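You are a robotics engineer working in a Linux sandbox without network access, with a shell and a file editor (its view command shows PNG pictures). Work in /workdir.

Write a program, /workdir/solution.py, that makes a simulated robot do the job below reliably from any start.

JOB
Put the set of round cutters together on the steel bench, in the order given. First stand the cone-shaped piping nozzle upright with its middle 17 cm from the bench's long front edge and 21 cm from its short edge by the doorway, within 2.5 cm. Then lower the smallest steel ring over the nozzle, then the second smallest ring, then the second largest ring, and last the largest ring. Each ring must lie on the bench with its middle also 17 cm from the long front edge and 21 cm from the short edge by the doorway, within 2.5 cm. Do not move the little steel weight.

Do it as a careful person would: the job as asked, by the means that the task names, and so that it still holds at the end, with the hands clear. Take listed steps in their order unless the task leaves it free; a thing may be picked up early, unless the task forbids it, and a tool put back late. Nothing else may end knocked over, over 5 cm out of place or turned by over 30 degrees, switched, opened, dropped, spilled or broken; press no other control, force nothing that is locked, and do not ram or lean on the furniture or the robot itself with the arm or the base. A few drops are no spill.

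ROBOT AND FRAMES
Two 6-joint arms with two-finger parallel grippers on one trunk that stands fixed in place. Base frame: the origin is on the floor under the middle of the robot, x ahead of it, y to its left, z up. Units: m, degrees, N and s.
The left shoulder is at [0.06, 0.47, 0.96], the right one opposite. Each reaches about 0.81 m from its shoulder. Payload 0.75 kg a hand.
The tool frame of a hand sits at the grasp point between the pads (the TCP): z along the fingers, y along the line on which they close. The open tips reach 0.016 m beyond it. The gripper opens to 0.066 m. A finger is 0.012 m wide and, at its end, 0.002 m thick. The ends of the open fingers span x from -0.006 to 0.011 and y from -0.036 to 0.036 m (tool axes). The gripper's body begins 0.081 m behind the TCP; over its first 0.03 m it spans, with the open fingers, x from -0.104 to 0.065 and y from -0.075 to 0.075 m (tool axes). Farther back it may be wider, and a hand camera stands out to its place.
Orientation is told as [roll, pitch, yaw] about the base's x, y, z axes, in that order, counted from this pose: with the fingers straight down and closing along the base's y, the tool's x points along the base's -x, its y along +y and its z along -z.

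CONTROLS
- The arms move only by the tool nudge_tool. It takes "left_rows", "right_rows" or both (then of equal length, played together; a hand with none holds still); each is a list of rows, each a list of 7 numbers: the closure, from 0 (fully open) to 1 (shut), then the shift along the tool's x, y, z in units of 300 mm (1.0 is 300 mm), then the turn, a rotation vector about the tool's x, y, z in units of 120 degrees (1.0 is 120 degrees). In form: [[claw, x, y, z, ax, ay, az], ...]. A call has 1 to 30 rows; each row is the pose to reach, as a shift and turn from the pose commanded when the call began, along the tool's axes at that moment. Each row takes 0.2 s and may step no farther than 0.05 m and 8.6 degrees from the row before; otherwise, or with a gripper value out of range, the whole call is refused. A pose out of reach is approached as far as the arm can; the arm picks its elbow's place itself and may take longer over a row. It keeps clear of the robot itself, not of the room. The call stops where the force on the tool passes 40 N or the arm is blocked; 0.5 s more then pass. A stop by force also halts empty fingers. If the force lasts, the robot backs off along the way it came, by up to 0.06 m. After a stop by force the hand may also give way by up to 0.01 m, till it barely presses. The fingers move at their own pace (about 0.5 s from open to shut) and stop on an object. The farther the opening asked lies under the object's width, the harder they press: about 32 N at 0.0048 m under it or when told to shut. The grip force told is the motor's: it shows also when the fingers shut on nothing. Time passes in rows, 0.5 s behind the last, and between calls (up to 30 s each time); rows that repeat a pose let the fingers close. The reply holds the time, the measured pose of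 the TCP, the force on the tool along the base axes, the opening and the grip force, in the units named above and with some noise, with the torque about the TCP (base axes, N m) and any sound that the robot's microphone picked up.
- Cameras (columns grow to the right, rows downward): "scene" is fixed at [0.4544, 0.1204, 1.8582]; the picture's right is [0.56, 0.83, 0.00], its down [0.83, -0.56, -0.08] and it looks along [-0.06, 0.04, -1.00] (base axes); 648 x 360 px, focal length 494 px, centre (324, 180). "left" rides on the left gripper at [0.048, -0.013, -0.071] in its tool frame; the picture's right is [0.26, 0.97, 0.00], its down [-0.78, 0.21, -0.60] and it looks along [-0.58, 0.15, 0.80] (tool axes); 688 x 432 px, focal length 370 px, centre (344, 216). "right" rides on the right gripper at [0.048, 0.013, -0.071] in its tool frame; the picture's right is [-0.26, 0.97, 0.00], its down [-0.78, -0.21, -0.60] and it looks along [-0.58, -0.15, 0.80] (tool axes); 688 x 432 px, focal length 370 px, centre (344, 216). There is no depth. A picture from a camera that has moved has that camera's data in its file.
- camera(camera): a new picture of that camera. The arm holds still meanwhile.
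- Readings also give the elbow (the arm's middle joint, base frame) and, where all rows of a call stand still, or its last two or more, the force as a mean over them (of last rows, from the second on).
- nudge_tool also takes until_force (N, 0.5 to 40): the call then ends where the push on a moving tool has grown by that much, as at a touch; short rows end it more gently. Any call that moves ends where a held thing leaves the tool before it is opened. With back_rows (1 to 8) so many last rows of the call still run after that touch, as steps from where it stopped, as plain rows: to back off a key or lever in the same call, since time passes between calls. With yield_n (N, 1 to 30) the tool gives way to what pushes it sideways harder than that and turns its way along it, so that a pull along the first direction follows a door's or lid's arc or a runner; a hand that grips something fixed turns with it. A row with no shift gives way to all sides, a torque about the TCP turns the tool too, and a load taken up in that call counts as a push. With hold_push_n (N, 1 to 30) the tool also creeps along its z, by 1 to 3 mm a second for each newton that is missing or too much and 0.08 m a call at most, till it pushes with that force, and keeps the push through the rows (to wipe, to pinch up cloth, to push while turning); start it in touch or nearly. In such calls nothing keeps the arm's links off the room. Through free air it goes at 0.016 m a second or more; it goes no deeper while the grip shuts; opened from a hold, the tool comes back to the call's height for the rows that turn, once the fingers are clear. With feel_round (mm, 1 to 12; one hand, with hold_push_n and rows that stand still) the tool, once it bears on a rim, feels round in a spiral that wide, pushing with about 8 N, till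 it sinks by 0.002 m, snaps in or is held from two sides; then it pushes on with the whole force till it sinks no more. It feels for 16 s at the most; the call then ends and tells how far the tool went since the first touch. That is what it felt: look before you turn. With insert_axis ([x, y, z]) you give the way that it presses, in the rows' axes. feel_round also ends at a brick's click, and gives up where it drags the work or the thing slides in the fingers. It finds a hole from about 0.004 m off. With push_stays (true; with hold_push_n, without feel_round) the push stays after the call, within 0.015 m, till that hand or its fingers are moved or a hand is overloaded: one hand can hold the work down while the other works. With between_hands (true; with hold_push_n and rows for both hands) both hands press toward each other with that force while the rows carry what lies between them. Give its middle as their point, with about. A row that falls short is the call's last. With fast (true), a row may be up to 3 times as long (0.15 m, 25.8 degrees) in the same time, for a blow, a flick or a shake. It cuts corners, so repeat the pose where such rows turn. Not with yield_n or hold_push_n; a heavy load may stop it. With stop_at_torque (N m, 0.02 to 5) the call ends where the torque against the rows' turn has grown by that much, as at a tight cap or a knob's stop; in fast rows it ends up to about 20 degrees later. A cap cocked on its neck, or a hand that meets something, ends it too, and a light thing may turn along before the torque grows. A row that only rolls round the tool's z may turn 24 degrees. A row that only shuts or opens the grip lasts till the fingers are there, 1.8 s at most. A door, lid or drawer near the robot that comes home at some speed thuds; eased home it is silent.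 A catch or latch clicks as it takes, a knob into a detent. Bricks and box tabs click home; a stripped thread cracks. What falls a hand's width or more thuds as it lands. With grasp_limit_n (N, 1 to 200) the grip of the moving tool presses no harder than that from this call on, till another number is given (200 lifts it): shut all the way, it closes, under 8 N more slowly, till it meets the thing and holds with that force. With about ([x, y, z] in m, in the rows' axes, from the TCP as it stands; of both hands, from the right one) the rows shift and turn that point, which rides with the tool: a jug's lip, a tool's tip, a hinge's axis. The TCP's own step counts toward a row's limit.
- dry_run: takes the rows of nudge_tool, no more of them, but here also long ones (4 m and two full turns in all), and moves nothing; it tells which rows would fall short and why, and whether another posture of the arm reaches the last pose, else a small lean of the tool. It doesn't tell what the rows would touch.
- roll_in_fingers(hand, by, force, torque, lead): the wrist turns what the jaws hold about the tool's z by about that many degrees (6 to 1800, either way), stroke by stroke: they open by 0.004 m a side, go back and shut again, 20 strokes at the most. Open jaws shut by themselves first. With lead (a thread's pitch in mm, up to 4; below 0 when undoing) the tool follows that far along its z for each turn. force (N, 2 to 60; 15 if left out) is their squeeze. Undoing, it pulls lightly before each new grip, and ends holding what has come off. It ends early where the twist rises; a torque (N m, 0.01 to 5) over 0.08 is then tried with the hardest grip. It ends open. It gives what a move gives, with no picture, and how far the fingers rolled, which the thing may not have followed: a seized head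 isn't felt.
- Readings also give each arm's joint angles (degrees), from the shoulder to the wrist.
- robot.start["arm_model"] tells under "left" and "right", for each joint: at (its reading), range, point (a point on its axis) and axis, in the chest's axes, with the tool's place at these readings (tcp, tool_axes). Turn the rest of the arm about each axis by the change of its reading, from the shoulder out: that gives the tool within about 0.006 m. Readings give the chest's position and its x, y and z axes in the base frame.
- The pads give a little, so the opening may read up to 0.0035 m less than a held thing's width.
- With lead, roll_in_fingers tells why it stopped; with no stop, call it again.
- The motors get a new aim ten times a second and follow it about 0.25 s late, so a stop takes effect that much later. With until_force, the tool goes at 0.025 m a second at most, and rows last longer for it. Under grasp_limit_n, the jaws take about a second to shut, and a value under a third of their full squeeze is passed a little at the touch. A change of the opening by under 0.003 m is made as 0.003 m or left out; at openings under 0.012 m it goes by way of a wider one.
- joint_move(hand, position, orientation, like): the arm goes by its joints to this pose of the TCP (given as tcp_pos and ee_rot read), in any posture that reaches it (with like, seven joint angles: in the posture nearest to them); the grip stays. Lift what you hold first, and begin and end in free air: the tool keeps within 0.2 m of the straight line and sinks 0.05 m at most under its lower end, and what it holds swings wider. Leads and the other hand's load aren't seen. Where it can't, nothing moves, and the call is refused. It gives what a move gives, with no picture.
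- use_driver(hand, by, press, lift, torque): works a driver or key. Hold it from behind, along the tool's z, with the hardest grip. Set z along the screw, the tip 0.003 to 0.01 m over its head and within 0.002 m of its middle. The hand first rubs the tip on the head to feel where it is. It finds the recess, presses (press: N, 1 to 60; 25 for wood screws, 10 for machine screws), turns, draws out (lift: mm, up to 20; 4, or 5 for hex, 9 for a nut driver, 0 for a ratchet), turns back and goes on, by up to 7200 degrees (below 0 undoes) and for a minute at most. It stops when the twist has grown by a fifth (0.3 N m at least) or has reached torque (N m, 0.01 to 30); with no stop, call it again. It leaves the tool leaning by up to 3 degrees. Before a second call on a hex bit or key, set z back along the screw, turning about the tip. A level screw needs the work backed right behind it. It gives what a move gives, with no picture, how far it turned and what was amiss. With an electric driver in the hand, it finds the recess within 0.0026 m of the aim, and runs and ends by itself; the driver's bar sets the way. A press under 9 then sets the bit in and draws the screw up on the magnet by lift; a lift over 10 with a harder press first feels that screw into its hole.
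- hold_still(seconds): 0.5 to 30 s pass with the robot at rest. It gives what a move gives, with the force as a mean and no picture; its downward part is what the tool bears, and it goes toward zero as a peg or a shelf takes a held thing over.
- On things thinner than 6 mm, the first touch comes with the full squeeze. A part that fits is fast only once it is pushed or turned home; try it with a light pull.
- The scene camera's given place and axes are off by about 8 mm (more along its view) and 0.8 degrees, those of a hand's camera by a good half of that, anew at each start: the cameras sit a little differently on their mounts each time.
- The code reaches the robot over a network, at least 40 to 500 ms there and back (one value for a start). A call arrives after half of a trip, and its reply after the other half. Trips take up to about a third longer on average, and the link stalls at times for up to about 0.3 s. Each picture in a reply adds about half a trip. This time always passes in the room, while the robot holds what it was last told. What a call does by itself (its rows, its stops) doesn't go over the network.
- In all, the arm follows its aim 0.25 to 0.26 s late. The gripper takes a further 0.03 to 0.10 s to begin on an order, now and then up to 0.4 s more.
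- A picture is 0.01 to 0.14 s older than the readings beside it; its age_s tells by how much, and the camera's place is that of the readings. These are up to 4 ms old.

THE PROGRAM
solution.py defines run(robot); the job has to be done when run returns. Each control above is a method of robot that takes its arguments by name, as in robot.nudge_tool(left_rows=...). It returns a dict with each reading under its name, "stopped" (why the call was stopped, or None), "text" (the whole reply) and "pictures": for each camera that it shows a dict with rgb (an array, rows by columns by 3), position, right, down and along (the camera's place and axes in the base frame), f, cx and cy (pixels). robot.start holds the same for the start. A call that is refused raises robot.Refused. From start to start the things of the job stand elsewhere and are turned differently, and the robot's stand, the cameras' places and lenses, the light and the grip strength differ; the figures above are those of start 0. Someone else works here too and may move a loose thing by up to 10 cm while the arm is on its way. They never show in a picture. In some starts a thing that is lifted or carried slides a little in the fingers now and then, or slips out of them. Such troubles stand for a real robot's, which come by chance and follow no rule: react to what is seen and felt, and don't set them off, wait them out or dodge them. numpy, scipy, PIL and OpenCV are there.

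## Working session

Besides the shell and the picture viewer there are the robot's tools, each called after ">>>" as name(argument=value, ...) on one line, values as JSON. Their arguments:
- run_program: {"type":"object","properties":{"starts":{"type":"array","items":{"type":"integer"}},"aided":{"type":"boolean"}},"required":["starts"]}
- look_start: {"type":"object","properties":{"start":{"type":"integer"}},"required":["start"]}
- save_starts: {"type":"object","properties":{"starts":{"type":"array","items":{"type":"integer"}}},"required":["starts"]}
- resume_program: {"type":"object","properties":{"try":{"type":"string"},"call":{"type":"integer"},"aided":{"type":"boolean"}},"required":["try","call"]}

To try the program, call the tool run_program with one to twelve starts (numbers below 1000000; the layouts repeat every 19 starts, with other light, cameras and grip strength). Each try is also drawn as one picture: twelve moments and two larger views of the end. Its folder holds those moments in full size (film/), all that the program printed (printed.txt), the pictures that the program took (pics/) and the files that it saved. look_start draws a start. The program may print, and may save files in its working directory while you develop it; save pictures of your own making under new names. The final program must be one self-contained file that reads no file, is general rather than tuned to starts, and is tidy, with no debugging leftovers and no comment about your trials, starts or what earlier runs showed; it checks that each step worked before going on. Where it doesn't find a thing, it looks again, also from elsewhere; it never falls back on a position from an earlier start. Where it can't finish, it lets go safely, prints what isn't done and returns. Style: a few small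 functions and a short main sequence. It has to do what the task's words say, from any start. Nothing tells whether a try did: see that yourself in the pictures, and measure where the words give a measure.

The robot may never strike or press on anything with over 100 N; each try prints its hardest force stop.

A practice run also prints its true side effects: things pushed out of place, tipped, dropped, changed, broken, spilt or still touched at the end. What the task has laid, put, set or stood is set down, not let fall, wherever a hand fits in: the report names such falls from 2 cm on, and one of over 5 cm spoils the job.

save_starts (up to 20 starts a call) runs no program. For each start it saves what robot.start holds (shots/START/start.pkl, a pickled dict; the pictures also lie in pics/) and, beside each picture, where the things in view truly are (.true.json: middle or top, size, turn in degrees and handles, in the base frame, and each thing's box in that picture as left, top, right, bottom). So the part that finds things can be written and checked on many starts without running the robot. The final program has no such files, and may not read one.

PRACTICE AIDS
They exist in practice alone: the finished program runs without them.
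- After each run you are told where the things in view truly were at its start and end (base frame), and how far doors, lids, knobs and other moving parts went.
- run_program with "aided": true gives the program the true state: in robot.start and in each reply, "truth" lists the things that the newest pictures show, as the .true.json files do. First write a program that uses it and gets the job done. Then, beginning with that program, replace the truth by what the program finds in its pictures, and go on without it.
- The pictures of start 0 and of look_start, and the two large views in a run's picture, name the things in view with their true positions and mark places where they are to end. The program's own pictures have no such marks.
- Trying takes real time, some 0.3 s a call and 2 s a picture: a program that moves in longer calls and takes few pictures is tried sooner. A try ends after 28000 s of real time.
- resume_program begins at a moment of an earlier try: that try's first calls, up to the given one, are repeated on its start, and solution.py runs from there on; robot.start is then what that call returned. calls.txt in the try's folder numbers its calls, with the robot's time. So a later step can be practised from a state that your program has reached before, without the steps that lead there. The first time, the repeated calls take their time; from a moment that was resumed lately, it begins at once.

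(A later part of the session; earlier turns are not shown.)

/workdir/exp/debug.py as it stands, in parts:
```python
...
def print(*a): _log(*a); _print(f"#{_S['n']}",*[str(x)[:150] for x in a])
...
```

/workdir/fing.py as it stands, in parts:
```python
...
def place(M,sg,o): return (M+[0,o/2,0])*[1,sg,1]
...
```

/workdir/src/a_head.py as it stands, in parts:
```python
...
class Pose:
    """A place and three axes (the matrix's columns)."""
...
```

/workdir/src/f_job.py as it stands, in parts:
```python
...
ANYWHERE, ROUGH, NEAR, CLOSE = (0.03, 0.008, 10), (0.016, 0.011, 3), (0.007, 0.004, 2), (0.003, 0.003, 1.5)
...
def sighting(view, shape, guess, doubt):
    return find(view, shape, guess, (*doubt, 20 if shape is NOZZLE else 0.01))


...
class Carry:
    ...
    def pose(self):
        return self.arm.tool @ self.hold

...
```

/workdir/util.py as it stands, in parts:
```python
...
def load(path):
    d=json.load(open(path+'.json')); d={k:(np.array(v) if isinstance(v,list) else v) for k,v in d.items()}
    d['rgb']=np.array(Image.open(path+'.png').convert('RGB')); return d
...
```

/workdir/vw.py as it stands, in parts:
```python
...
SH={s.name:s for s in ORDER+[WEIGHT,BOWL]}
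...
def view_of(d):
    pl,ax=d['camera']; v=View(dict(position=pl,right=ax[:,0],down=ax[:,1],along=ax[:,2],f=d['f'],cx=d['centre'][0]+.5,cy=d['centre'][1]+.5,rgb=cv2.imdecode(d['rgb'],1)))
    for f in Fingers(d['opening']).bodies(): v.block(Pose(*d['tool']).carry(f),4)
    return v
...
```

```bash
cd /workdir; grep -vE "is_false_nozzle| sink | park " runs/047_start90/log.txt | cut -c1-170 | sed -n 18,110p
```

```text
 #15 l set_down z47 err [-0.2 -0.5  0.6] 0.2 F [ 3 -1  5] o18.5
 #21 l let_go z63 err [-1.   1.8  1.4] 0.2 F [22 -2 -1] o42.5
SURVEY goal [501.  -36.3] nest off [0. 0.] {'64': [410, -118], '74': [322, -76], '54': [428, -24], '44': [650, -132]} [[570, 24], [736, -50]] new [[566, 26]] t 220 call 2
PLAN nozzle r +55/0 s7.7
    [570.  24. 900.] [501.  -36.3] offset [17.4 11.6  3.9] twist [0. 0. 0.]
 #25 r inspect z89 err [-1.2 -0.2 -7.6] 0.9 F [-19   1   0] o66.0
   pic3 nozzle sup 0.65 share 0.57 d [-24.3   4.3 -25.6] [-5.5 -2.1 27.1] lean 6 inspect
 #27 r inspect z102 err [-1.6  2.1 -1.9] 0.3 F [-16   1   0] o66.0
   pic4 nozzle sup 0.59 share 0.76 d [-22.   12.7 -25.9] [-2.9 -4.9 26.9] lean 6 inspect
Trouble: the nozzle is not where it seemed to be
SURVEY goal [501.  -36.3] nest off [0. 0.] {'64': [410, -118], '74': [322, -76], '54': [428, -24], '44': [650, -132]} [[570, 24], [736, -50]] new [[566, 26]] t 319 call 3
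Trouble: the nozzle is out of reach
SURVEY goal [501.  -36.3] nest off [0. 0.] {'64': [410, -118], '74': [322, -76], '54': [428, -24], '44': [650, -132]} [[570, 24], [736, -50]] new [[566, 26]] t 342 call 3
PLAN nozzle l +60/0 s25.5 ASIDE
    [645.9  24.3 900. ] [356.  26.] offset [17.4 11.6  3.9] twist [ 0.2 -2.   0. ]
 #32 l inspect z89 err [ 0.1 -0.4 -4.3] 0.5 F [-16  -1   1] o66.0
   pic5 nozzle sup 0.32 share 1.00 d [13.2  0.  22.7] [ 0.9  0.8 34.2] lean 1 inspect
 #34 l inspect z98 err [-1.4  1.3 -0.1] 0.1 F [-16   0   0] o66.0
   pic6 nozzle sup 0.33 share 1.00 d [20.  -3.6  8.9] [  2.6   2.4 -15.3] lean 4 inspect
Trouble: the nozzle is not where it seemed to be
SURVEY goal [501.  -36.3] nest off [0. 0.] {'64': [410, -118], '74': [322, -76], '54': [428, -24], '44': [650, -132]} [[570, 24], [736, -50]] new [[568, 26]] t 443 call 3
PLAN nozzle l +40/0 s7.7
    [605.9  93.6 900. ] [501.  -36.3] offset [17.4 11.6  3.9] twist [ 0.2 -2.   0. ]
 #38 l inspect z89 err [-2.7 -0.5 -4.3] 0.7 F [-18   0  -2] o66.0
   pic7 nozzle sup 0.45 share 0.86 d [ 6.2 57.2 -0.2] [-5.1  0.7 37.7] lean 5 inspect
 #40 l inspect z112 err [-2.  -0.1  2.4] 0.1 F [-16  -1  -3] o66.0
   pic8 nozzle sup 0.58 share 1.00 d [-39.9 -70.8  -0.1] [ 0.4 -0.7 22.6] lean 1 inspect
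PLAN nozzle r +50/0 s6.8
    [564.6  21.7 900. ] [501.  -36.3] offset [17.4 11.6  4. ] twist [0. 0. 0.]
 #43 r inspect z89 err [-0.6  0.5 -7.8] 0.8 F [-19   0   0] o66.0
   pic9 nozzle sup 0.67 share 1.00 d [ -9.3   8.7 -17.5] [-4.9 -3.8  3.2] lean 6 inspect
PLAN nozzle r +50/0 s6.8
    [548.8  38.2 900. ] [501.  -36.3] offset [17.4 11.6 -8.6] twist [ 6.2 -0.4  0. ]
 #45 r inspect z76 err [-1.4  1.4 -0.1] 0.2 F [-19   1  -1] o66.0
   pic10 nozzle sup 0.66 share 1.00 d [-1.9 -0.2 -0.2] [-0.5 -0.6  0.3] lean 1 inspect
 #48 r take z50 err [-3.4 -0.1 -2.3] 0.5 F [-23   1  -1] o42.0
 #49 r take z40 err [-1.  -0.5 -3.6] 0.6 F [-20  -1   1] o42.0
   pic11 nozzle sup 0.66 share 1.00 d [ 5.7 -1.3 -0. ] [-0.4  0.8 -0.8] lean 1 <lambda>
   pic11 nozzle sup 0.66 share 1.00 d [10.6  5.1 -4. ] [-0.6  1.3  0.5] lean 1 <lambda>
   pic11 nozzle sup 0.66 share 1.00 d [ 5.7 -1.3 -0. ] [-0.4  0.8 -0.8] lean 1 sight_again
 #51 r take z21 err [ 0.4  0.5 -1.2] 0.0 F [-31   1  -2] o42.0
 #53 r take z59 err [-0.3  0.9  2.4] 0.2 F [-4  1 -8] o18.7
 #54 r set_down z59 err [-1.4 -0.7  4.7] 0.5 F [14 -1 -4] o18.7
   pic12 nozzle sup 0.71 share 0.87 d [0.1 0.  0.5] [-1.  -0.4  1.3] lean 2 check
   pic12 nozzle sup 0.71 share 0.87 d [ 0.1 -0.   0.5] [-1.1 -0.4  1.2] lean 2 check
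 #56 r set_down z35 err [-0.2 -2.1  1.6] 0.4 F [ 5 -2  5] o18.7
 #57 r set_down z35 err [-0.   0.  -1.5] 0.1 F [-12   2   1] o18.7
 #62 r let_go z50 err [0.5 1.4 2.1] 0.3 F [23 -4 -3] o41.8
SURVEY goal [501.  -36.3] nest off [19.  -5.7] {'64': [410, -118], '74': [322, -76], '54': [428, -24], '44': [650, -132]} [[736, -50], [536, -40]] new [] t 650 call 65
SURVEY goal [501.  -36.3] nest off [0. 0.] {'64': [410, -118], '74': [322, -76], '54': [428, -24], '44': [650, -132]} [[522, -42], [736, -50]] new [[520, -40]] t 669 call
PLAN nozzle r +40/0 s3.7
    [522. -42. 900.] [501.  -36.3] offset [17.4 11.6 -8.3] twist [ 7.  -0.4  0. ]
 #67 r inspect z77 err [-2.8 -0.3 -4.8] 0.7 F [-18   0   0] o65.8
   pic13 nozzle sup 0.63 share 1.00 d [31.1  3.6  0.8] [-1.   1.4 -8.1] lean 2 inspect
Trouble: the cameras differ on the place of the nozzle; looking again
SURVEY goal [501.  -36.3] nest off [0. 0.] {'64': [410, -118], '74': [322, -76], '54': [428, -24], '44': [650, -132]} [[574, -48], [736, -50]] new [[572, -46]] t 716 call
PLAN nozzle r +50/0 s7.3
    [574. -48. 900.] [501.  -36.3] offset [50.6 16.4 -0.9] twist [ 6.8 -2.1  0. ]
 #71 r inspect z84 err [-0.9  1.4 -7. ] 0.9 F [-19  -2  -1] o65.8
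   pic14 nozzle sup 0.70 share 0.79 d [-46.2  11.2  -0.8] [ 0.5 -1.9 41.5] lean 2 inspect
Trouble: the cameras differ on the place of the nozzle; looking again
SURVEY goal [501.  -36.3] nest off [0. 0.] {'64': [410, -118], '74': [322, -76], '54': [428, -24], '44': [650, -132]} [[574, -48], [736, -50]] new [[570, -46]] t 760 call
PLAN nozzle r +45/0 s3.6
    [574. -48. 900.] [501.  -36.3] offset [ 2.2 26.1 -8.8] twist [ 6.9 -0.1  0. ]
 #75 r inspect z76 err [-3.3 -1.1 -6.2] 0.8 F [-18  -1  -1] o65.8
   pic15 nozzle sup 0.61 share 1.00 d [-4.  -1.8 -0.6] [-1.5  2.  -7.2] lean 3 inspect
 #78 r take z61 err [-2.5 -1.3 -0.9] 0.5 F [-18  -1  -1] o42.0
 #79 r take z51 err [1.2 0.1 0.7] 0.3 F [-22  -1   0] o42.0
   pic16 nozzle sup 0.69 share 1.00 d [ 3.6 -4.3 -1.4] [-0.8  0.7 -1.2] lean 1 <lambda>
   pic16 nozzle sup 0.70 share 1.00 d [ 9.7  1.4 -6.5] [-0.7  0.5 -1.5] lean 1 <lambda>
   pic16 nozzle sup 0.69 share 1.00 d [ 3.6 -4.3 -1.4] [-0.8  0.7 -1.2] lean 1 sight_again
 #81 r take z28 err [ 0.4 -1.3 -0.5] 0.2 F [-26   2  -2] o42.0
 #83 r take z67 err [-1.5  0.2  1.9] 0.4 F [-3  0 -8] o18.7
 #84 r set_down z69 err [-1.9 -0.7  0.4] 0.3 F [-25   5  -3] o18.7
   pic17 nozzle sup 0.77 share 0.89 d [ 2.6 -1.1  0.4] [ 0.8 -0.6 -2.1] lean 1 check
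   pic17 nozzle sup 0.75 share 0.89 d [ 2.5 -1.   0.4] [ 1.2 -0.4 -1.9] lean 1 check
 #86 r set_down z44 err [-1.4 -0.5 -2.4] 0.4 F [ 6 -2  6] o18.7
 #87 r set_down z44 err [-1.2  0.5 -3.6] 0.4 F [-9  1  1] o18.7
 #88 r set_down z44 err [-0.7  1.8  4. ] 0.4 F [14 -3 -4] o18.7
 #89 r set_down z44 err [ 0.7 -1.6  2.9] 0.6 F [-14   2   1] o18.7
 #96 r let_go z55 err [-0.1 -0.9  2.1] 0.4 F [25 -4 -1] o41.8
SURVEY goal [501.  -36.3] nest off [3.  8.3] {'64': [410, -118], '54': [428, -24], '74': [322, -76], '44': [650, -132]} [[736, -50]] new [] t 879 call 99
PLAN 44 mm  r +55/0 s10.6 ASIDE
    [ 650. -132.  900.] [356.  26.] offset [ 1.1 26.   0.2] twist [ 6.6 -2.6  0. ]
 #100 r inspect z85 err [ 0.2 -0.  -6.9] 0.7 F [-20  -3  -1] o65.8
   pic18 44 mm ring sup 0.77 share 1.00 d [14.   5.   8.6] [ 1.4 -3.2  0. ] lean 4 inspect
   pic18 44 mm ring sup 0.78 share 1.00 d [ 0.1  0.1 -0. ] [ 0.1 -0.   0. ] lean 4 is_false_ring
   pic18 54 mm ring sup 0.65 share 1.00 d [ 0.5  0.  -0.1] [0.2 0.2 0. ] lean 3 is_false_ring
 #103 r take z48 err [ 0.2  0.  -2.1] 0.2 F [-24  -5   0] o61.7
 #104 r take z40 err [-0.5 -0.3 -0.5] 0.3 F [-24  -3  -1] o61.7
   pic19 44 mm ring sup 0.72 share 1.00 d [-0.7 -2.1  0. ] [-0.5  0.3  0. ] lean 1 sight_again
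 #106 r take z22 err [-0.5  0.4 -0.4] 0.4 F [-26  -4   0] o61.7
 #108 r take z78 err [-1.3  1.1  1.2] 0.2 F [-2 -1 -9] o41.0
```

```bash
cd /workdir; grep -vE "is_false_nozzle|seek_at_nest" runs/047_start81/log.txt | cut -c1-260 | awk '/PLAN 44 mm  r \+40/,/PLAN 64/' | grep -v " check$" | cut -c1-200
```

```text
PLAN 44 mm  r +40/0 s19.2
    [538.  26. 900.] [582. -98.] offset [ 6.6 11.3 -3.4] twist [-2.6  0.3  0. ]
 #86 r inspect z82 err [ 2.4 -1.8 -2.9] 0.4 F [-19   1  -1] o66.1
   pic11 44 mm ring sup 0.77 share 1.00 d [-0.2 -3.2 -2.1] [-0.4  0.1 -0. ] lean 0 inspect
   pic11 44 mm ring sup 0.77 share 1.00 d [ 0. -0. -0.] [-0.  0. -0.] lean 0 is_false_ring
   pic11 54 mm ring sup 0.65 share 1.00 d [-0.4 -0.3  0.2] [-0.1  0.3 -0. ] lean 1 is_false_ring
 #88 r read_nest z81 err [ 0.4 -2.7  2.6] 0.2 F [-17   1  -1] o66.1
   pic12 nozzle sup 0.71 share 1.00 d [ 2.1  4.6 -3.9] [ 0.2  0.2 13.5] lean 0 read_nest
 #91 r take z60 err [-2.  -1.  -4.4] 0.6 F [-24   0  -2] o61.9
 #92 r take z48 err [ 0.8 -0.2  1.2] 0.4 F [-29   0  -4] o61.9
   pic13 44 mm ring sup 0.78 share 1.00 d [-1.2  3.   0.4] [-0.4  0.  -0. ] lean 0 sight_again
 #94 r take z26 err [-0.2 -0.1 -0. ] 0.4 F [-33   1  -2] o61.9
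 #96 r take z66 err [0.3 1.9 2.7] 0.3 F [ 1  0 -8] o42.8
 #97 r bring_over z79 err [-1.6 -0.4  1. ] 0.3 F [ 5  0 -7] o42.8
 #99 r bring_over z77 err [-1.4 -0.2  0.8] 0.3 F [29 -2  1] o42.8
   pic15 Nestno sup 0.63 share 0.24 d [-1.4  3.3  0.9] [-0.1 -0.4 -0. ] lean 0 follow_nest
      foot [ 0.4 -4.2 14. ] askew 1.2 
   pic15 nozzle sup 0.62 share 0.24 d [ 0.  -0.9 -0.5] [ 0.   0.  -7.7] lean 0 follow_nest
      foot [ 0.4 -3.3 14.5] askew 1.2 
 #101 r sink z73 err [ 0.2 -0.8 -0.6] 0.2 F [-11   0   1] o42.8
   pic16 Nestno sup 0.68 share 0.23 d [-0.  -0.6 -0.9] [0.  0.1 0. ] lean 0 follow_nest
      foot [0.8 0.  9.8] askew 0.9 
   pic16 nozzle sup 0.72 share 0.24 d [-0.1 -0.1 -0.1] [-0.  -0.   0.4] lean 0 follow_nest
      foot [ 0.9  0.1 10. ] askew 0.9 
 #103 r sink z67 err [ 0.7 -0.3  0.9] 0.3 F [-12   2   1] o42.8
 #104 r sink z63 err [-0.2  0.7 -0.7] 0.1 F [-8  0  1] o42.8
 #105 r sink z58 err [0.1 0.8 1.1] 0.2 F [6 1 7] o42.8
 #106 r sink z54 err [ 0.6 -0.2  1.7] 0.2 F [5 0 6] o42.8
 #107 r sink z50 err [ 0.3 -0.3  0.2] 0.1 F [5 0 6] o42.8
 #108 r sink z46 err [ 0.1 -1.   0.8] 0.4 F [7 0 5] o42.8
 #109 r sink z43 err [ 0.3 -0.9  0.5] 0.3 F [ 4 -1  7] o42.8
   pic17 44 mm ring sup 0.82 share 0.80 d [-0.2  0.2 -0. ] [-0.1  0.1 -0. ] lean 1 thread
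THREAD 44 True [  0.8  -0.5 -19.5]
 #111 r sink z38 err [-0.6 -0.1 -0.7] 0.3 F [ 4 -2  7] o42.8
 #112 r sink z32 err [-0.9  0.8 -1.9] 0.2 F [-1  0  4] o42.8
 #113 r sink z25 err [-0.3 -0.   0.7] 0.4 F [3 0 6] o42.8
 #114 r sink z21 err [ 0.9 -0.4  4.1] 0.7 F [ 5 -2  8] o42.8
 #116 r let_go z59 err [-0.3  1.4  2.2] 0.4 F [24 -1 -2] o61.9
 #118 r confirm z77 err [-1.2 -0.4 -2.2] 0.1 F [-18   1   0] o65.8
 #120 r park z190 err [2.9 1.8 1.8] 0.8 F [11  3  6] o65.8
SURVEY goal [578.  -92.4] nest off [ 8.  -5.6] {'54': [478, -80], '74': [432, -164], '64': [522, -160]} [[710, 120]] new [] t 846 call 121
PLAN 54 mm  r -30/0 s6.6
    [478. -80. 900.] [586. -98.] offset [ 8.7 13.2 -8.2] twist [-2.4  0.   0. ]
 #122 r inspect z100 err [-0.4  1.1 -4.9] 0.3 F [ 4 -2  7] o65.8
   pic19 54 mm ring sup 0.74 share 1.00 d [-2.8 -3.7  3.9] [-2.9  1.   0. ] lean 3 inspect
   pic19 54 mm ring sup 0.74 share 1.00 d [-0. -0. -0.] [-0.  0.  0.] lean 3 is_false_ring
   pic19 64 mm ring sup 0.76 share 1.00 d [ 0.7 -0.9 -0.5] [-2.1 -1.7  0.1] lean 5 is_false_ring
 #124 r read_nest z110 err [ 0.9 -2.1  2.8] 0.4 F [-10   0   0] o65.8
   pic20 Nest44 sup 0.83 share 1.00 d [1.6 2.8 2.9] [ 1.  -0.6  0. ] lean 1 read_nest
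   pic20 nozzle sup 0.64 share 1.00 d [-4.9 -1.3 -0.1] [-0.1 -0.2 12.8] lean 1 read_nest
 #127 r take z67 err [-1.9 -2.4  0.5] 0.4 F [-2 -1  5] o65.8
 #128 r take z54 err [-0.8  1.1 -3.5] 0.4 F [-23   1  -2] o65.8
   pic21 54 mm ring sup 0.76 share 1.00 d [ 0.2 -0.5 -0.7] [ 0.2 -0.1 -0. ] lean 0 sight_again
 #130 r take z27 err [ 0.8  0.8 -0.6] 0.1 F [-22   2   0] o65.8
 #132 r take z67 err [-0.2 -0.1 -2.5] 0.5 F [-1  1 -9] o50.4
 #133 r bring_over z85 err [-0.5  1.9 -1.8] 0.3 F [20 -1  1] o50.4
 #135 r bring_over z86 err [-2.1  1.5 -0.9] 0.7 F [-31   3  -7] o50.4
   pic23 Nest44+no sup 0.69 share 1.00 d [-1.   0.1 -0.5] [ 0.3 -0.2 -0. ] lean 1 follow_nest
      foot [-1.5  0.4 25.9] askew 1.8 
   pic23 Nest44 sup 0.71 share 1.00 d [ 0.  -0.   0.1] [ 0. -0. -0.] lean 2 follow_nest
      foot [-1.5  0.5 25.8] askew 1.8 
 #137 r sink z80 err [-0.9 -0.6  0.2] 0.4 F [23 -1  0] o50.4
 #138 r sink z76 err [ 0.4 -0.7 -0. ] 0.2 F [38 -3  5] o50.4
   STOP in move stopped in row 4 (right hand): the force on the tool passed its limit at 40 N (the readings are from after the stop); the commanded pose is now the measured one [-3.5 -0.8 -1.1]
 #140 r put_away z46 err [-1.5 -0.5 -1.6] 0.4 F [ 3 -1  6] o50.4
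 #141 r sink z40 err [-1.   0.4 -5.6] 0.3 F [0 0 5] o50.4
 #142 r sink z29 err [-1.4  0.7 -2.1] 0.5 F [-5  0  5] o50.4
 #143 r sink z22 err [1.3 1.5 4.7] 0.8 F [ 7 -3 12] o50.4
 #145 r let_go z64 err [-0.7 -0.3  1.1] 0.3 F [ 6  1 -5] o66.1
Trouble: the right arm stopped in row 4 (right hand): the force on the tool passed its limit at 40 N (the readings are from after the stop); the commanded pose is now the measured one
 #147 r park z190 err [-5.1 -3.2  0.8] 1.4 F [9 2 6] o66.1
   joint_move right None [5.9, -33.3, 0.0, 114.5, 0.1, 99.2, -0.1]
SURVEY goal [578.  -92.4] nest off [ 8.  -5.6] {'54': [478, -78], '64': [522, -160], '74': [434, -164]} [[710, 122]] new [] t 1036 call 149
PLAN 54 mm  r -35/0 s9.1
    [478. -78. 900.] [586. -98.] offset [ 9.2 17.3  4.7] twist [-0.9 -2.7  0. ]
 #150 r inspect z111 err [-0.6 -3.4 -4.6] 0.5 F [ 0 -1  5] o66.1
   pic24 54 mm ring sup 0.81 share 1.00 d [-1.6 -4.2 -3.3] [0.2 0.3 0. ] lean 0 inspect
   pic24 54 mm ring sup 0.81 share 1.00 d [-0. -0. -0.] [ 0. -0. -0.] lean 0 is_false_ring
   pic24 64 mm ring sup 0.76 share 1.00 d [ 0.4 -1.1 -0.5] [-2.4 -1.   0. ] lean 2 is_false_ring
 #152 r read_nest z107 err [-2.4 -0.8 -0.5] 0.2 F [-25   0  -4] o66.1
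   pic25 Nest44 sup 0.80 share 1.00 d [1.1 4.1 3.9] [ 1.3 -0.7  0. ] lean 1 read_nest
   pic25 nozzle sup 0.67 share 1.00 d [-5.  -1.4 -0.1] [-0.2 -0.3 12.5] lean 1 read_nest
 #155 r take z63 err [-1.  -1.1  1. ] 0.3 F [-1  0  5] o66.1
 #156 r take z51 err [ 0.4  0.1 -3.8] 0.6 F [-21   3  -1] o66.1
   pic26 54 mm ring sup 0.77 share 1.00 d [-0.3 -0.  -0.6] [0.2 0.1 0. ] lean 0 sight_again
 #158 r take z26 err [ 0.9 -0.1 -0.1] 0.4 F [-21   3   0] o66.1
 #160 r take z65 err [-1.5  0.  -3.2] 0.2 F [ 9 -2 -5] o50.4
 #161 r bring_over z83 err [-2.   0.9 -4.4] 0.5 F [ -1   0 -10] o50.4
 #163 r bring_over z85 err [-0.3 -0.1  3.6] 0.6 F [-30   3  -7] o50.4
   pic28 Nest44+no sup 0.69 share 1.00 d [-1.5  0.8 -1. ] [-0.2  0.1  0. ] lean 1 follow_nest
      foot [ 1.8 -0.3 30.5] askew 1.0 
   pic28 Nest44 sup 0.71 share 1.00 d [-0.  -0.1  0.3] [-0. -0. -0.] lean 1 follow_nest
      foot [ 1.8 -0.3 30.3] askew 1.0 
 #165 r sink z84 err [-1.7  0.9 -7.6] 1.2 F [-11   1   0] o50.4
 #166 r sink z71 err [-0.1  0.2 -2.2] 0.4 F [32 -4  2] o50.4
   pic29 Nest44+no sup 0.69 share 1.00 d [-0.1 -0.5 -0.2] [ 0.  -0.3 -0. ] lean 1 follow_nest
      foot [ 0.5  1.  10.6] askew 1.9 
   pic29 Nest44 sup 0.72 share 1.00 d [0.  0.  0.1] [-0. -0. -0.] lean 1 follow_nest
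      foot [ 0.5  0.9 10.5] askew 1.9 
 #168 r sink z64 err [0.1 0.3 0.8] 0.3 F [35 -1  3] o50.4
 #169 r sink z60 err [-0.   0.7  0.5] 0.3 F [35 -1  2] o50.4
 #170 r sink z55 err [1.  0.4 2.8] 0.7 F [4 1 8] o50.4
 #171 r sink z53 err [0.8 0.7 4.7] 0.7 F [ 8 -1 10] o50.4
THREAD 54 False [ 0.5  1.1 -0.6]
 #172 r lower_over z84 err [-1.   0.7 -5.7] 0.7 F [-34   5  -8] o50.4
   pic30 Nest44+no sup 0.66 share 1.00 d [-0.4 -0.  -0.6] [-0.4  0.4  0. ] lean 1 follow_nest
      foot [-1.   0.4 20.8] askew 1.8 
   pic30 Nest44 sup 0.68 share 1.00 d [ 0.1 -0.1  0.1] [-0. -0. -0.] lean 1 follow_nest
      foot [-1.1  0.5 20.7] askew 1.8 
 #174 r sink z74 err [-0.6 -0.9 -1.3] 0.2 F [32 -3  3] o50.4
 #175 r sink z67 err [ 0.1 -1.4  2.4] 0.1 F [ 9 -1 -2] o50.4
 #176 r sink z66 err [-0.   0.  -1.8] 0.1 F [36 -4  4] o50.4
   pic31 Nest44+no sup 0.68 share 1.00 d [-0.3 -0.3 -0.5] [ 0.1 -0.   0. ] lean 1 follow_nest
      foot [0.6 0.5 6.8] askew 1.1 
   pic31 Nest44 sup 0.68 share 1.00 d [ 0.  -0.   0.1] [0. 0. 0.] lean 1 follow_nest
      foot [0.6 0.6 6.7] askew 1.1 
 #178 r sink z59 err [ 0.9 -0.2  1.3] 0.2 F [34 -3  4] o50.4
 #179 r sink z56 err [-1.1  0.7 -2.8] 0.4 F [36 -5  2] o50.4
 #180 r sink z48 err [-1.2  0.1 -3.3] 0.1 F [10 -1  5] o50.4
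 #181 r sink z40 err [-1.4  0.2 -5. ] 0.5 F [-25   3  -2] o50.4
   pic32 54 mm ring sup 0.85 share 0.48 d [-0.2 -0.2 -0.1] [-0.7  0.4  0. ] lean 2 thread
THREAD 54 True [ -1.4  -0.8 -23.1]
 #183 r sink z29 err [-0.4 -0.2 -1.6] 0.2 F [8 0 6] o50.4
 #184 r sink z23 err [ 1.5 -0.6  4.9] 0.7 F [10 -1 10] o50.4
 #186 r let_go z64 err [0.4 0.5 0.1] 0.3 F [25 -1 -2] o66.1
 #188 r confirm z111 err [-0.4 -1.4 -1.1] 0.2 F [-23   0  -4] o66.1
 #190 r park z190 err [-0.7  0.9  4.3] 0.6 F [11  1  6] o66.1
SURVEY goal [578.  -92.4] nest off [ 8.  -5.6] {'74': [432, -164], '64': [522, -160]} [[710, 122]] new [] t 1328 call 191
PLAN 64 mm  r -40/1 s4.3
```

```bash
cd /workdir; grep -vE "is_false_nozzle|seek_at_nest" runs/047_start81/log.txt | awk '/PLAN 74/{p=1} p' | grep -v "follow_nest$" | cut -c1-150 | head -150
```

```text
PLAN 74 mm  r -35/-1 s2.0
    [ 434. -164.  900.] [586. -98.] offset [ 7.6 14.7 -0.2] twist [-2.4 -1.3  0. ]
 #224 r inspect z106 err [-2.4 -1.5 -0.8] 0.3 F [-10   1   1] o65.8
   pic42 74 mm ring sup 0.77 share 1.00 d [-0.7 -2.4 -0.3] [-0.6  0.2  0. ] lean 1 inspect
   pic42 74 mm ring sup 0.76 share 1.00 d [ 0.  0. -0.] [-0. -0.  0.] lean 1 is_false_ring
 #226 r read_nest z107 err [-0.9 -1.  -0.1] 0.4 F [-19   1  -3] o65.8
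   pic43 Nest64 sup 0.91 share 1.00 d [2.  1.2 0.3] [-0.2 -0.  -0. ] lean 0 read_nest
   pic43 Nest54 sup 0.92 share 1.00 d [-0.3  0.   0.3] [ 0. -0.  0.] lean 0 read_nest
   pic43 Nest44 sup 0.87 share 1.00 d [-1.3  0.2  0.4] [ 0. -0.  0.] lean 0 read_nest
   pic43 nozzle sup 0.66 share 1.00 d [-4.5 -1.5 -0.1] [-0.   0.  14.2] lean 0 read_nest
 #229 r take z71 err [ 0.1 -1.7  0.8] 0.5 F [-14   1   0] o28.0
 #230 r take z58 err [-0.   0.7  0.7] 0.3 F [-10   1   1] o28.0
   pic44 74 mm ring sup 0.65 share 0.68 d [-1.2 -1.4  0.2] [ 0.3 -0.3  0. ] lean 0 sight_again
 #232 r take z34 err [2.3 1.9 0.7] 0.6 F [-15   0  -1] o28.0
 #233 r take z34 err [1.1 0.3 0.2] 0.4 F [-8  2  0] o28.0
 #235 r take z74 err [-0.8 -0.1 -1.7] 0.4 F [  1   1 -11] o3.1
 #236 r bring_over z91 err [-0.2 -0.7 -1.7] 0.4 F [  0   0 -10] o3.1
   pic45 74 mm ring sup 0.58 share 0.48 d [-2.  -1.1  1.6] [-0.7 -3.4  0. ] lean 3 check
   pic45 74 mm ring sup 0.58 share 0.48 d [-2.  -1.1  1.6] [-0.7 -3.5  0. ] lean 4 check
 #238 r bring_over z90 err [-1.  -1.9  0.1] 0.6 F [-22   1  -3] o3.1
   pic46 74 mm ring sup 0.80 share 0.48 d [-0.1  0.2  0. ] [ 0.6 -0.1  0. ] lean 2 check
   pic46 74 mm ring sup 0.80 share 0.48 d [-0.1  0.2  0.1] [ 0.6 -0.1  0. ] lean 2 check
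      foot [ 2.6 -1.9 26.1] askew 1.3 
      foot [ 2.5 -1.9 26.3] askew 1.3 
 #240 r sink z85 err [ 1.3 -0.8 -0.4] 0.3 F [33 -3  3] o3.1
 #241 r sink z80 err [0.2 0.1 0.8] 0.3 F [33 -2  3] o3.1
 #242 r sink z76 err [0.3 0.5 1.8] 0.2 F [32 -2  3] o3.1
 #243 r sink z72 err [-0.4 -0.7  0.1] 0.4 F [31 -2  2] o3.1
   pic47 74 mm ring sup 0.70 share 0.48 d [ 0.8  0.5 -1. ] [ 0.9 -1.8  0. ] lean 5 check
   pic47 74 mm ring sup 0.71 share 0.48 d [ 0.8  0.5 -1. ] [ 0.9 -1.8  0. ] lean 5 check
      foot [ 1.9 -0.5  8.2] askew 4.2 
      foot [ 2.  -0.5  8.2] askew 4.2 
 #245 r sink z67 err [ 0.8  1.  -0.1] 0.2 F [-29   2  -6] o3.1
 #246 r sink z62 err [1.2 0.8 5.3] 0.0 F [20 -1  2] o3.1
THREAD 74 False [0.4 1.4 2.2]
 #247 r lower_over z91 err [0.4 0.  1. ] 0.2 F [-31   4  -8] o3.1
   pic48 74 mm ring sup 0.78 share 0.48 d [-1.  -0.3  0.6] [-0.6  2.2  0. ] lean 0 check
   pic48 74 mm ring sup 0.78 share 0.48 d [-1.  -0.3  0.6] [-0.6  2.2  0. ] lean 0 check
      foot [-0.4  0.8 28.8] askew 0.8 
      foot [-0.3  0.8 28.7] askew 0.8 
 #249 r sink z87 err [ 1.3  0.  -2.1] 0.1 F [34 -5  4] o3.1
 #250 r sink z80 err [-0.7  0.7  0.8] 0.2 F [33 -4  4] o3.1
 #251 r sink z76 err [-1.5  1.  -4.7] 0.4 F [10  0  6] o3.1
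   pic49 74 mm ring sup 0.73 share 0.48 d [-0.1  0.1 -0.3] [ 0.3 -0.1  0. ] lean 2 check
   pic49 74 mm ring sup 0.72 share 0.48 d [-0.1  0.1 -0.3] [ 0.3 -0.1  0. ] lean 2 check
      foot [-2.2 -0.4  8.1] askew 1.9 
      foot [-2.3 -0.6  8.2] askew 1.9 
 #253 r sink z66 err [-0.2 -0.9 -0.9] 0.1 F [-24   2  -4] o3.1
 #254 r sink z61 err [ 1.6 -1.   2.9] 0.6 F [-15   1   2] o3.1
 #255 r sink z58 err [ 1.7 -0.8  4.9] 0.6 F [16 -4 14] o3.1
THREAD 74 False [2.1 0.5 0.5]
 #256 r lower_over z89 err [-0.7  0.5  1.7] 0.3 F [ 2 -1 -8] o3.1
   pic50 74 mm ring sup 0.77 share 0.48 d [-0.1  0.1  0. ] [0.1 0.3 0. ] lean 2 check
   pic50 74 mm ring sup 0.77 share 0.48 d [-0.1  0.1  0. ] [0.1 0.3 0. ] lean 2 check
      foot [-0.8 -1.5 26.1] askew 0.9 
      foot [-1.  -2.  26.5] askew 0.9 
 #258 r sink z86 err [-0.   0.3 -0.2] 0.3 F [33 -1  4] o3.1
 #259 r sink z81 err [ 0.6 -0.6 -0.8] 0.4 F [32 -2  4] o3.1
 #260 r sink z75 err [-1.  -0.4 -3.2] 0.5 F [7 0 7] o3.1
   pic51 74 mm ring sup 0.65 share 0.48 d [ 0.5  0.5 -0.6] [ 1.1 -1.3  0. ] lean 4 check
   pic51 74 mm ring sup 0.67 share 0.49 d [ 2.   1.1 -2.3] [ 1.4 -3.8  0. ] lean 7 check
      foot [ 1.1 -0.3  6.5] askew 3.3 
      foot [ 1.  -0.4  6.8] askew 3.3 
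 #262 r sink z67 err [-1.   0.4 -0.7] 0.1 F [-22   1  -3] o3.1
 #263 r sink z61 err [1.  1.6 3. ] 0.7 F [ 0 -1  8] o3.1
 #264 r sink z59 err [0.5 1.6 4.5] 0.5 F [-14   2   5] o3.1
THREAD 74 False [-0.4  1.7 -2. ]
 #265 r lower_over z91 err [-0.2 -2.4 -8.6] 1.1 F [-30   2  -8] o3.1
   pic52 74 mm ring sup 0.82 share 0.46 d [1.4 0.  2.2] [-0.8 -2.1 -0. ] lean 4 check
   pic52 74 mm ring sup 0.82 share 0.46 d [1.4 0.  2.2] [-0.8 -2.1 -0. ] lean 4 check
      foot [ 2.2 -3.  20.9] askew 2.4 
      foot [ 1.3 -3.1 21.8] askew 2.4 
 #267 r sink z78 err [-0.5 -0.8 -1.8] 0.2 F [34 -1  3] o3.1
 #268 r sink z71 err [ 0.1 -1.   2.6] 0.3 F [30 -2  2] o3.1
 #269 r sink z69 err [0.5 0.3 0.9] 0.0 F [ 5 -1  6] o2.8
   pic53 74 mm ring sup 0.74 share 0.47 d [ 0.1  0.4 -1.3] [0.4 0.2 0. ] lean 4 check
   pic53 74 mm ring sup 0.73 share 0.46 d [-0.4  0.2  0.1] [0.8 0.6 0.1] lean 4 check
      foot [1.6 1.6 7.4] askew 2.0 
      foot [1.3 1.5 8.3] askew 2.0 
 #271 r sink z65 err [-0.1 -0.  -0.2] 0.4 F [ 1 -1  6] o2.8
 #272 r sink z60 err [ 0.3 -0.1  4.9] 0.5 F [ 1 -1 10] o2.8
THREAD 74 False [0.6 0.4 3.2]
 #273 r lower_over z88 err [ 0.6  0.3 -5.9] 0.8 F [-30   3  -7] o2.8
   pic54 74 mm ring sup 0.77 share 0.46 d [-0.1 -0.3  1.2] [-0.1 -0.  -0. ] lean 4 check
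   pic54 74 mm ring sup 0.77 share 0.46 d [-0.1 -0.3  1.1] [-0.1  0.  -0. ] lean 4 check
      foot [ 1.7  0.9 18.4] askew 2.3 
      foot [ 1.3  1.  19.1] askew 2.3 
 #275 r sink z77 err [0.5 1.  0.7] 0.2 F [4 0 6] o2.8
 #276 r sink z73 err [ 0.2  0.1 -1.3] 0.3 F [5 0 5] o2.8
   pic55 74 mm ring sup 0.71 share 0.46 d [-0.1  0.2 -0.4] [0.2 0.7 0. ] lean 3 check
   pic55 74 mm ring sup 0.71 share 0.46 d [-0.1  0.2 -0.4] [0.2 0.7 0. ] lean 3 check
      foot [0.7 0.9 7.9] askew 1.5 
      foot [0.5 0.9 8.3] askew 1.5 
 #278 r sink z66 err [-0.3 -0.5 -4.5] 0.6 F [34 -4  2] o2.8
 #279 r sink z57 err [0.6 0.5 3.1] 0.2 F [32 -3  3] o2.8
THREAD 74 False [ 0.3  0.8 -2.5]
 #280 r lower_over z89 err [-0.5 -2.   3.9] 0.2 F [-2 -1 -9] o2.8
   pic56 74 mm ring sup 0.80 share 0.46 d [0.1 0.1 0.4] [ 0.2 -0.7 -0. ] lean 4 check
   pic56 74 mm ring sup 0.80 share 0.46 d [0.1 0.1 0.4] [ 0.2 -0.8 -0. ] lean 4 check
      foot [-0.4 -2.6 33.1] askew 3.3 
      foot [-0.1 -1.7 31.8] askew 3.3 
 #282 r sink z88 err [-1.2 -0.5 -0.3] 0.3 F [-26   3  -7] o2.8
 #283 r sink z82 err [-1.  -0.8 -4.5] 0.8 F [-4  0  3] o2.8
 #284 r sink z73 err [-2.   0.1 -0.3] 0.3 F [35 -2  3] o2.8
 #285 r sink z70 err [1.6 0.  4.3] 0.8 F [-31   2  -8] o2.8
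   pic57 74 mm ring sup 0.78 share 0.47 d [-0.1  0.4 -0.7] [0.5 0.7 0. ] lean 3 check
   pic57 74 mm ring sup 0.78 share 0.47 d [-0.1  0.4 -0.7] [0.5 0.7 0. ] lean 3 check
      foot [ 2.5  1.5 10.7] askew 2.6 
      foot [ 2.6  1.2 12.1] askew 2.6 
 #287 r sink z69 err [ 0.2 -0.7  0.6] 0.3 F [-28   1  -6] o2.8
 #288 r sink z64 err [0.6 0.1 0.2] 0.3 F [16 -1 13] o2.8
 #289 r sink z60 err [ 1.7 -0.1  4.9] 1.0 F [-13   1   4] o2.8
THREAD 74 False [1.8 1.3 3.4]
 #290 r lower_over z87 err [-1.3  1.1 -9. ] 1.3 F [-32   1  -8] o2.8
   pic58 74 mm ring sup 0.81 share 0.47 d [-0.8 -0.7 -0.6] [-1.1  1.1 -0. ] lean 1 check
   pic58 74 mm ring sup 0.82 share 0.47 d [-0.8 -0.7 -0.6] [-1.1  1.1 -0. ] lean 1 check
      foot [-2.5 -0.9 15.9] askew 2.6 
      foot [-2.3 -0.4 14.5] askew 2.6 
 #292 r sink z73 err [ 0.4  0.9 -0.7] 0.4 F [32 -1  3] o2.8
   pic59 74 mm ring sup 0.77 share 0.47 d [-0.1  0.1 -0. ] [0.4 0.5 0. ] lean 3 check
   pic59 74 mm ring sup 0.77 share 0.47 d [-0.2  0.1 -0. ] [0.4 0.5 0. ] lean 4 check
      foot [0.8 0.8 9.5] askew 2.7 
      foot [1.  0.8 9.1] askew 2.7 
 #294 r sink z68 err [ 0.1 -0.7  1. ] 0.3 F [-18   1  -2] o2.8
 #295 r sink z64 err [ 0.6 -0.3  1.5] 0.5 F [15 -1 -3] o2.8
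 #296 r sink z60 err [-0.6  0.   4.3] 0.4 F [31 -2  4] o2.8
THREAD 74 False [-0.3 -0.2  0.9]
 #297 r lower_over z90 err [-1.4  0.3  0.1] 0.2 F [-30   4  -8] o2.8
 #298 r put_away z54 err [-0.  -0.   1.1] 0.2 F [ 2 -1  6] o2.8
 #299 r sink z50 err [0.7 0.6 0.8] 0.1 F [1 0 7] o2.8
 #300 r sink z46 err [0.2 0.8 0.4] 0.3 F [2 0 7] o2.8
 #301 r sink z42 err [ 1.1  0.6 -0.6] 0.2 F [2 0 7] o2.8
 #302 r sink z36 err [-0.6  0.3 -0.7] 0.2 F [1 1 7] o2.8
 #303 r sink z30 err [ 0.5 -0.6  4.9] 0.5 F [ 0 -2 11] o2.8
 #305 r let_go z72 err [-0.1 -0.8  0.2] 0.3 F [14 -1 -4] o13.7
Trouble: the 74 mm ring does not go over the 64 mm ring
 #307 r park z190 err [-0.2  0.4  2.1] 0.9 F [10  3  5] o66.1
SURVEY goal [578.  -92.4] nest off [10.  -5.6] {'74': [434, -166]} [[710, 122]] new [] t 2062 call 308
PLAN 74 mm  r -35/-1 s2.9
    [ 434. -166.  900.] [588. -98.] offset [ 9.1 14.6  1.3] twist [-2.  -1.8  0. ]
 #309 r inspect z107 err [ 1.2 -0.3 -3.9] 0.5 F [-14   0  -2] o66.1
   pic60 74 mm ring sup 0.75 share 1.00 d [-1.5 -0.5 -0.6] [-0.1 -0.   0. ] lean 0 inspect
   pic60 74 mm ring sup 0.75 share 1.00 d [ 0.  0. -0.] [ 0. -0.  0.] lean 0 is_false_ring
 #311 r read_nest z107 err [ 1.3 -2.   0.4] 0.2 F [-6  0  2] o66.1
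   pic61 Nest64 sup 0.90 share 1.00 d [2.  1.5 0.4] [-0.  -0.2  0. ] lean 0 read_nest
   pic61 Nest54 sup 0.93 share 1.00 d [-0.8  0.9  0.5] [ 0. -0.  0.] lean 0 read_nest
   pic61 Nest44 sup 0.88 share 1.00 d [-1.7 -0.2  0.4] [ 0. -0.  0.] lean 0 read_nest
   pic61 nozzle sup 0.70 share 1.00 d [-5.7 -2.4 -0. ] [-0.1 -0.  12.5] lean 0 read_nest
 #314 r take z71 err [ 1.6 -0.3 -0.2] 0.4 F [-13   0  -1] o28.0
 #315 r take z58 err [ 0.2 -0.   0.1] 0.2 F [-13   1   1] o28.0
```

```bash
cd /workdir; export OMP_NUM_THREADS=1 OPENBLAS_NUM_THREADS=1; python vw.py 047_start81 49r 49 59r 59 64r 64; grep -vE "is_false_nozzle|seek_at_nest" runs/047_start81/log.txt | awk '/#315 r take/{p=1} p' | cut -c1-150 | head -40
```

```text
 #315 r take z58 err [ 0.2 -0.   0.1] 0.2 F [-13   1   1] o28.0
   pic62 74 mm ring sup 0.67 share 0.68 d [-1.3 -1.8  0.2] [ 0.3 -0.2 -0. ] lean 0 sight_again
 #317 r take z34 err [-2.3 -0.4  1.1] 0.2 F [-13  -1   1] o28.0
 #318 r take z34 err [ 0.9  0.  -0.6] 0.3 F [-14   1   1] o28.0
 #320 r take z75 err [ 0.7 -0.3 -0.7] 0.5 F [  0   0 -11] o3.9
 #321 r bring_over z91 err [-0.3  0.4 -2.6] 0.3 F [  0   0 -10] o3.9
   pic63 74 mm ring sup 0.56 share 0.48 d [-1.9 -0.6  1.8] [ 0.3 -2.8 -0. ] lean 3 check
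   pic63 74 mm ring sup 0.56 share 0.48 d [-1.9 -0.6  1.8] [ 0.3 -2.9 -0. ] lean 3 check
 #323 r bring_over z89 err [-0.4  0.2 -0.9] 0.4 F [-29   2  -7] o3.9
   pic64 74 mm ring sup 0.78 share 0.48 d [-0.   0.   0.2] [ 0.1 -0.2  0. ] lean 2 check
   pic64 74 mm ring sup 0.78 share 0.48 d [0.  0.  0.2] [ 0.1 -0.1  0. ] lean 2 check
   pic64 Nest64+54+44+no sup 0.85 share 0.41 d [-2.3 -0.7  0.6] [ 0.3 -0.3  0. ] lean 1 follow_nest
      foot [ 2.   0.7 24.6] askew 1.4 
   pic64 Nest64 sup 0.90 share 0.49 d [ 0.1  0.1 -0.2] [0. 0. 0.] lean 1 follow_nest
      foot [ 1.9  0.7 24.8] askew 1.4 
 #325 r sink z83 err [ 1.1  0.2 -1. ] 0.2 F [34 -3  5] o3.9
 #326 r sink z77 err [-0.6  0.1 -0.4] 0.2 F [32 -2  2] o3.9
 #327 r sink z72 err [ 0.6  1.4 -2.6] 0.5 F [ 4 -1  6] o3.9
   pic65 74 mm ring sup 0.77 share 0.49 d [-0.2  0.1  0.1] [ 0.3 -0.1  0. ] lean 3 check
   pic65 74 mm ring sup 0.77 share 0.49 d [-0.2  0.1  0.1] [ 0.3 -0.1  0. ] lean 3 check
   pic65 Nest64+54+44+no sup 0.81 share 0.49 d [-0.2 -0.1 -0.3] [-0.1 -0.2 -0. ] lean 1 follow_nest
      foot [0.2 2.  6.4] askew 2.4 
   pic65 Nest64 sup 0.88 share 0.51 d [ 0.   0.  -0.2] [0. 0. 0.] lean 1 follow_nest
      foot [0.2 2.  6.6] askew 2.4 
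 #329 r sink z64 err [-1.4 -1.2 -2.3] 0.5 F [4 0 5] o3.9
 #330 r sink z57 err [-0.7 -1.6 -0.9] 0.4 F [ 5 -1  6] o3.9
 #331 r sink z51 err [-0.3 -1.4  1.4] 0.4 F [ 4 -1  6] o3.9
 #332 r sink z48 err [-0.3  0.7 -1. ] 0.3 F [ 5 -1  6] o3.9
   pic66 74 mm ring sup 0.77 share 0.24 d [ 2.8 -1.  -3.4] [-6.7 -4.1 -0.3] lean 9 thread
THREAD 74 True [ -0.8   0.5 -16.3]
 #335 r let_go z87 err [-0.4  0.9  0.4] 0.2 F [26 -1  1] o13.7
 #337 r confirm z107 err [-2.  -0.7  1.2] 0.3 F [-23   0  -5] o65.8
 #339 r park z190 err [-1.2 -0.5  1. ] 0.6 F [10  2  7] o65.8
SURVEY goal [578.  -92.4] nest off [12.  -3.6] {} [[710, 122]] new [] t 2261 call 340
 #341 r read_nest z107 err [-1.  -1.7 -7. ] 0.8 F [-26   1  -5] o65.8
   pic68 Nest74 sup 0.84 share 1.00 d [-0.8 -0.8 -3.8] [ 0.3 -0.2 -0. ] lean 0 read_nest
   pic68 Nest64 sup 0.75 share 1.00 d [-1.3  0.9  0.4] [0. 0. 0.] lean 0 read_nest
   pic68 Nest54 sup 0.82 share 1.00 d [ 0.4 -1.1 -0.1] [0. 0. 0.] lean 0 read_nest
   pic68 Nest44 sup 0.74 share 1.00 d [-2.7  0.9  0.4] [-0. -0. -0.] lean 0 read_nest
   pic68 nozzle sup 0.68 share 1.00 d [-5.9 -2.7  0. ] [-0.1 -0.1 13.8] lean 0 read_nest
```

View /workdir/pics/a.png

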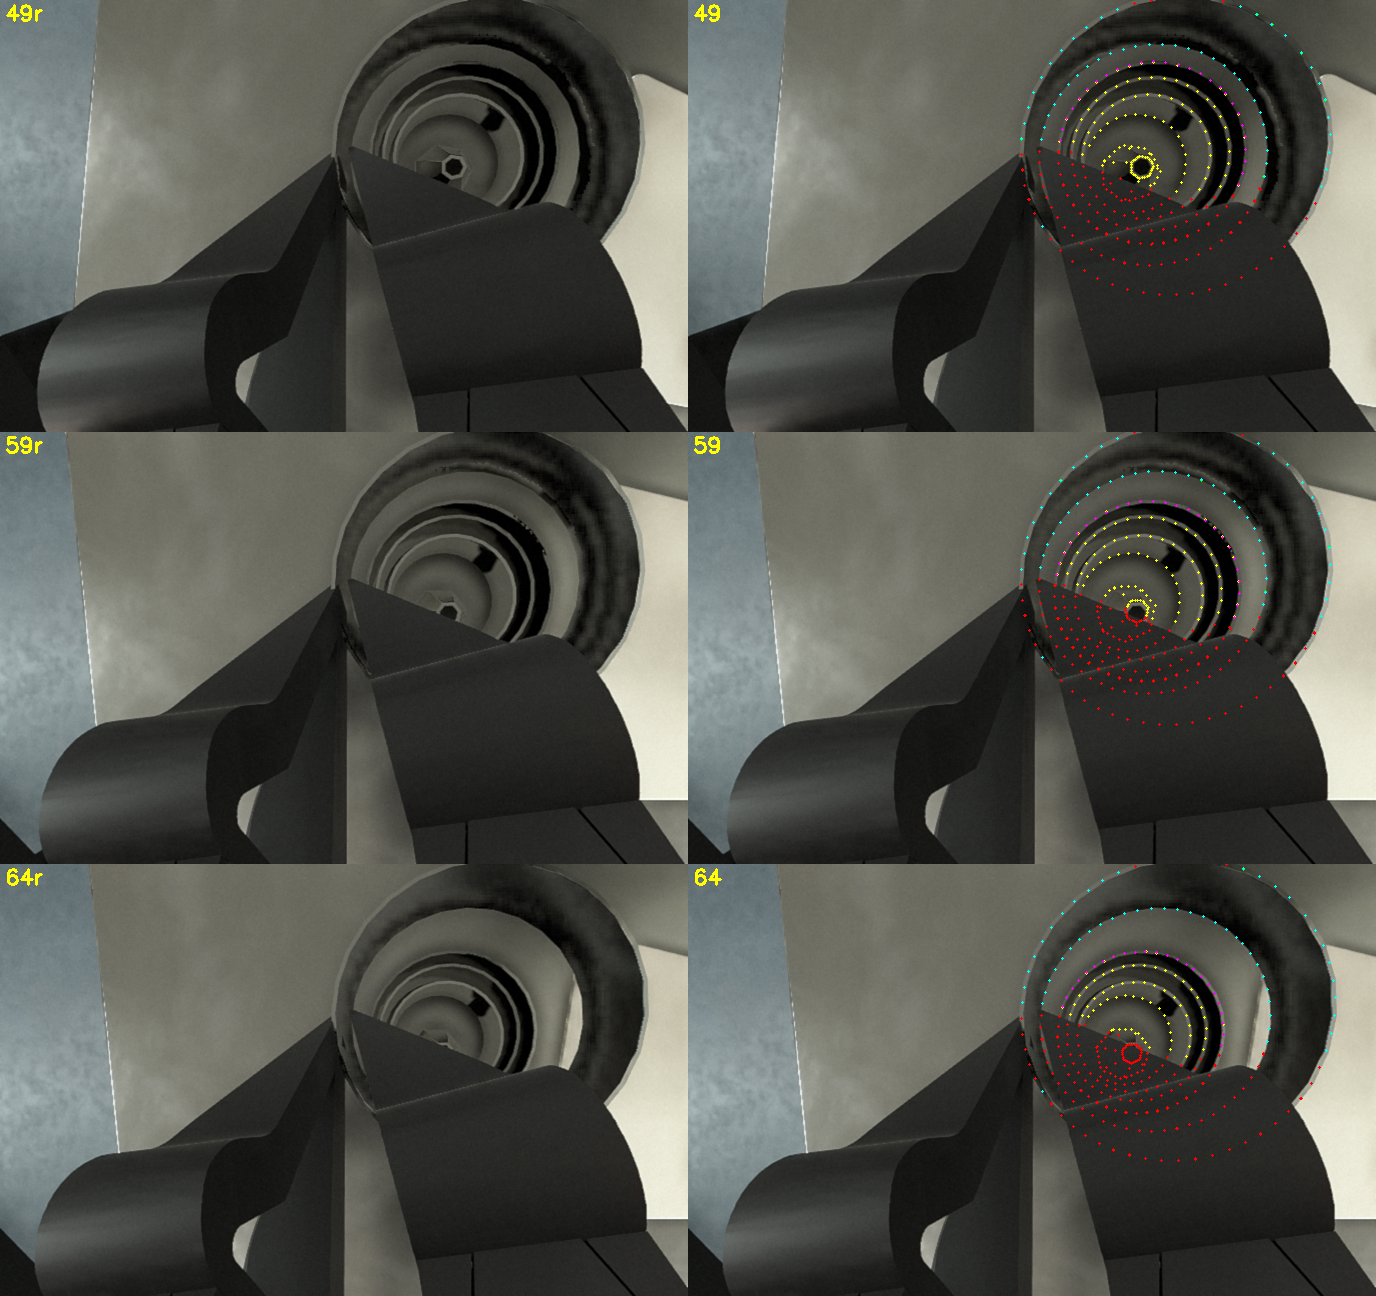

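```bash
cd /workdir; export OMP_NUM_THREADS=1 OPENBLAS_NUM_THREADS=1; cat > tfirst.py <<'E'
import sys,pickle
sys.argv=['x']
from vw import *
n=0
for f in sorted(glob.glob('runs/rep_*/data.pkl')+glob.glob('runs/03[4-9]_*/data.pkl')+glob.glob('runs/04[67]_*/data.pkl')):
    try: L=pickle.load(open(f,'rb'))
    except Exception: continue
    for side in('left','right'):
        for i,d in enumerate(L):
            fits=[x for x in d['fits'] if x['by']=='inspect']
            if d['side']==side and fits:
                x=fits[0]; v=view_of(d); g=Pose(*x['guess']); s=SH[x['shape']]
                a,b=(sighting(v,s,g,q) for q in (ROUGH,(0.016,0.015,3))); n+=1
                if np.linalg.norm(a.pose.place-b.pose.place)>.002 or abs(b.pose.place[2]-g.place[2])>.018:
                    print(f.split('/')[1],i,side,s.name,((a.pose.place-g.place)*1000).round(),round(a.support,2),((b.pose.place-g.place)*1000).round(),round(b.support,2),flush=True)
                break
print(n)
E
time python tfirst.py
```

```text
035_start35 0 left nozzle [-7. -9.  2.] 0.77 [ -2. -11.  -1.] 0.76
035_start36 0 left nozzle [-10.   6.  -8.] 0.73 [ 14.  -2. -27.] 0.72
038_start82 3 right nozzle [  8.   0. -16.] 0.65 [ 18.   1. -20.] 0.66
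039_start52 0 left nozzle [ 11.  -0. -11.] 0.62 [ 0.  5. -7.] 0.65
039_start52 6 right nozzle [ 15. -70.  -2.] 0.51 [ 11. -70.   1.] 0.47
046_start85 0 right nozzle [  0. -19.  -9.] 0.55 [  7. -17. -13.] 0.52
046_start90 3 right nozzle [-23.   8. -21.] 0.64 [-24.   8. -22.] 0.65
046_start91 0 left nozzle [ 9.  4. -0.] 0.66 [11.  5. -4.] 0.64
047_start81 0 left nozzle [1. 5. 5.] 0.77 [3. 5. 4.] 0.76
047_start81 3 right nozzle [  1.   9. -21.] 0.62 [  1.   9. -21.] 0.63
047_start90 0 left nozzle [15. 13. -5.] 0.65 [18. 11. -5.] 0.66
047_start90 3 right nozzle [-24.   4. -26.] 0.65 [-23.   7. -27.] 0.66
rep_037_start73 0 left nozzle [-0.  1.  1.] 0.71 [ 8. -2. -4.] 0.71
rep_037_start78 0 left nozzle [-17.  -5.   5.] 0.74 [ -9. -10.   3.] 0.73
rep_042_start89 0 right nozzle [  8. -18.  -5.] 0.67 [ 10. -17.  -7.] 0.68
rep_042_start90 3 right nozzle [-18.  17. -23.] 0.61 [-18.  17. -23.] 0.61
rep_042_start93 0 left nozzle [45. 26. 11.] 0.44 [42. 26. 13.] 0.43
72
real	0m55.963s
user	0m50.714s
sys	0m1.694s
```

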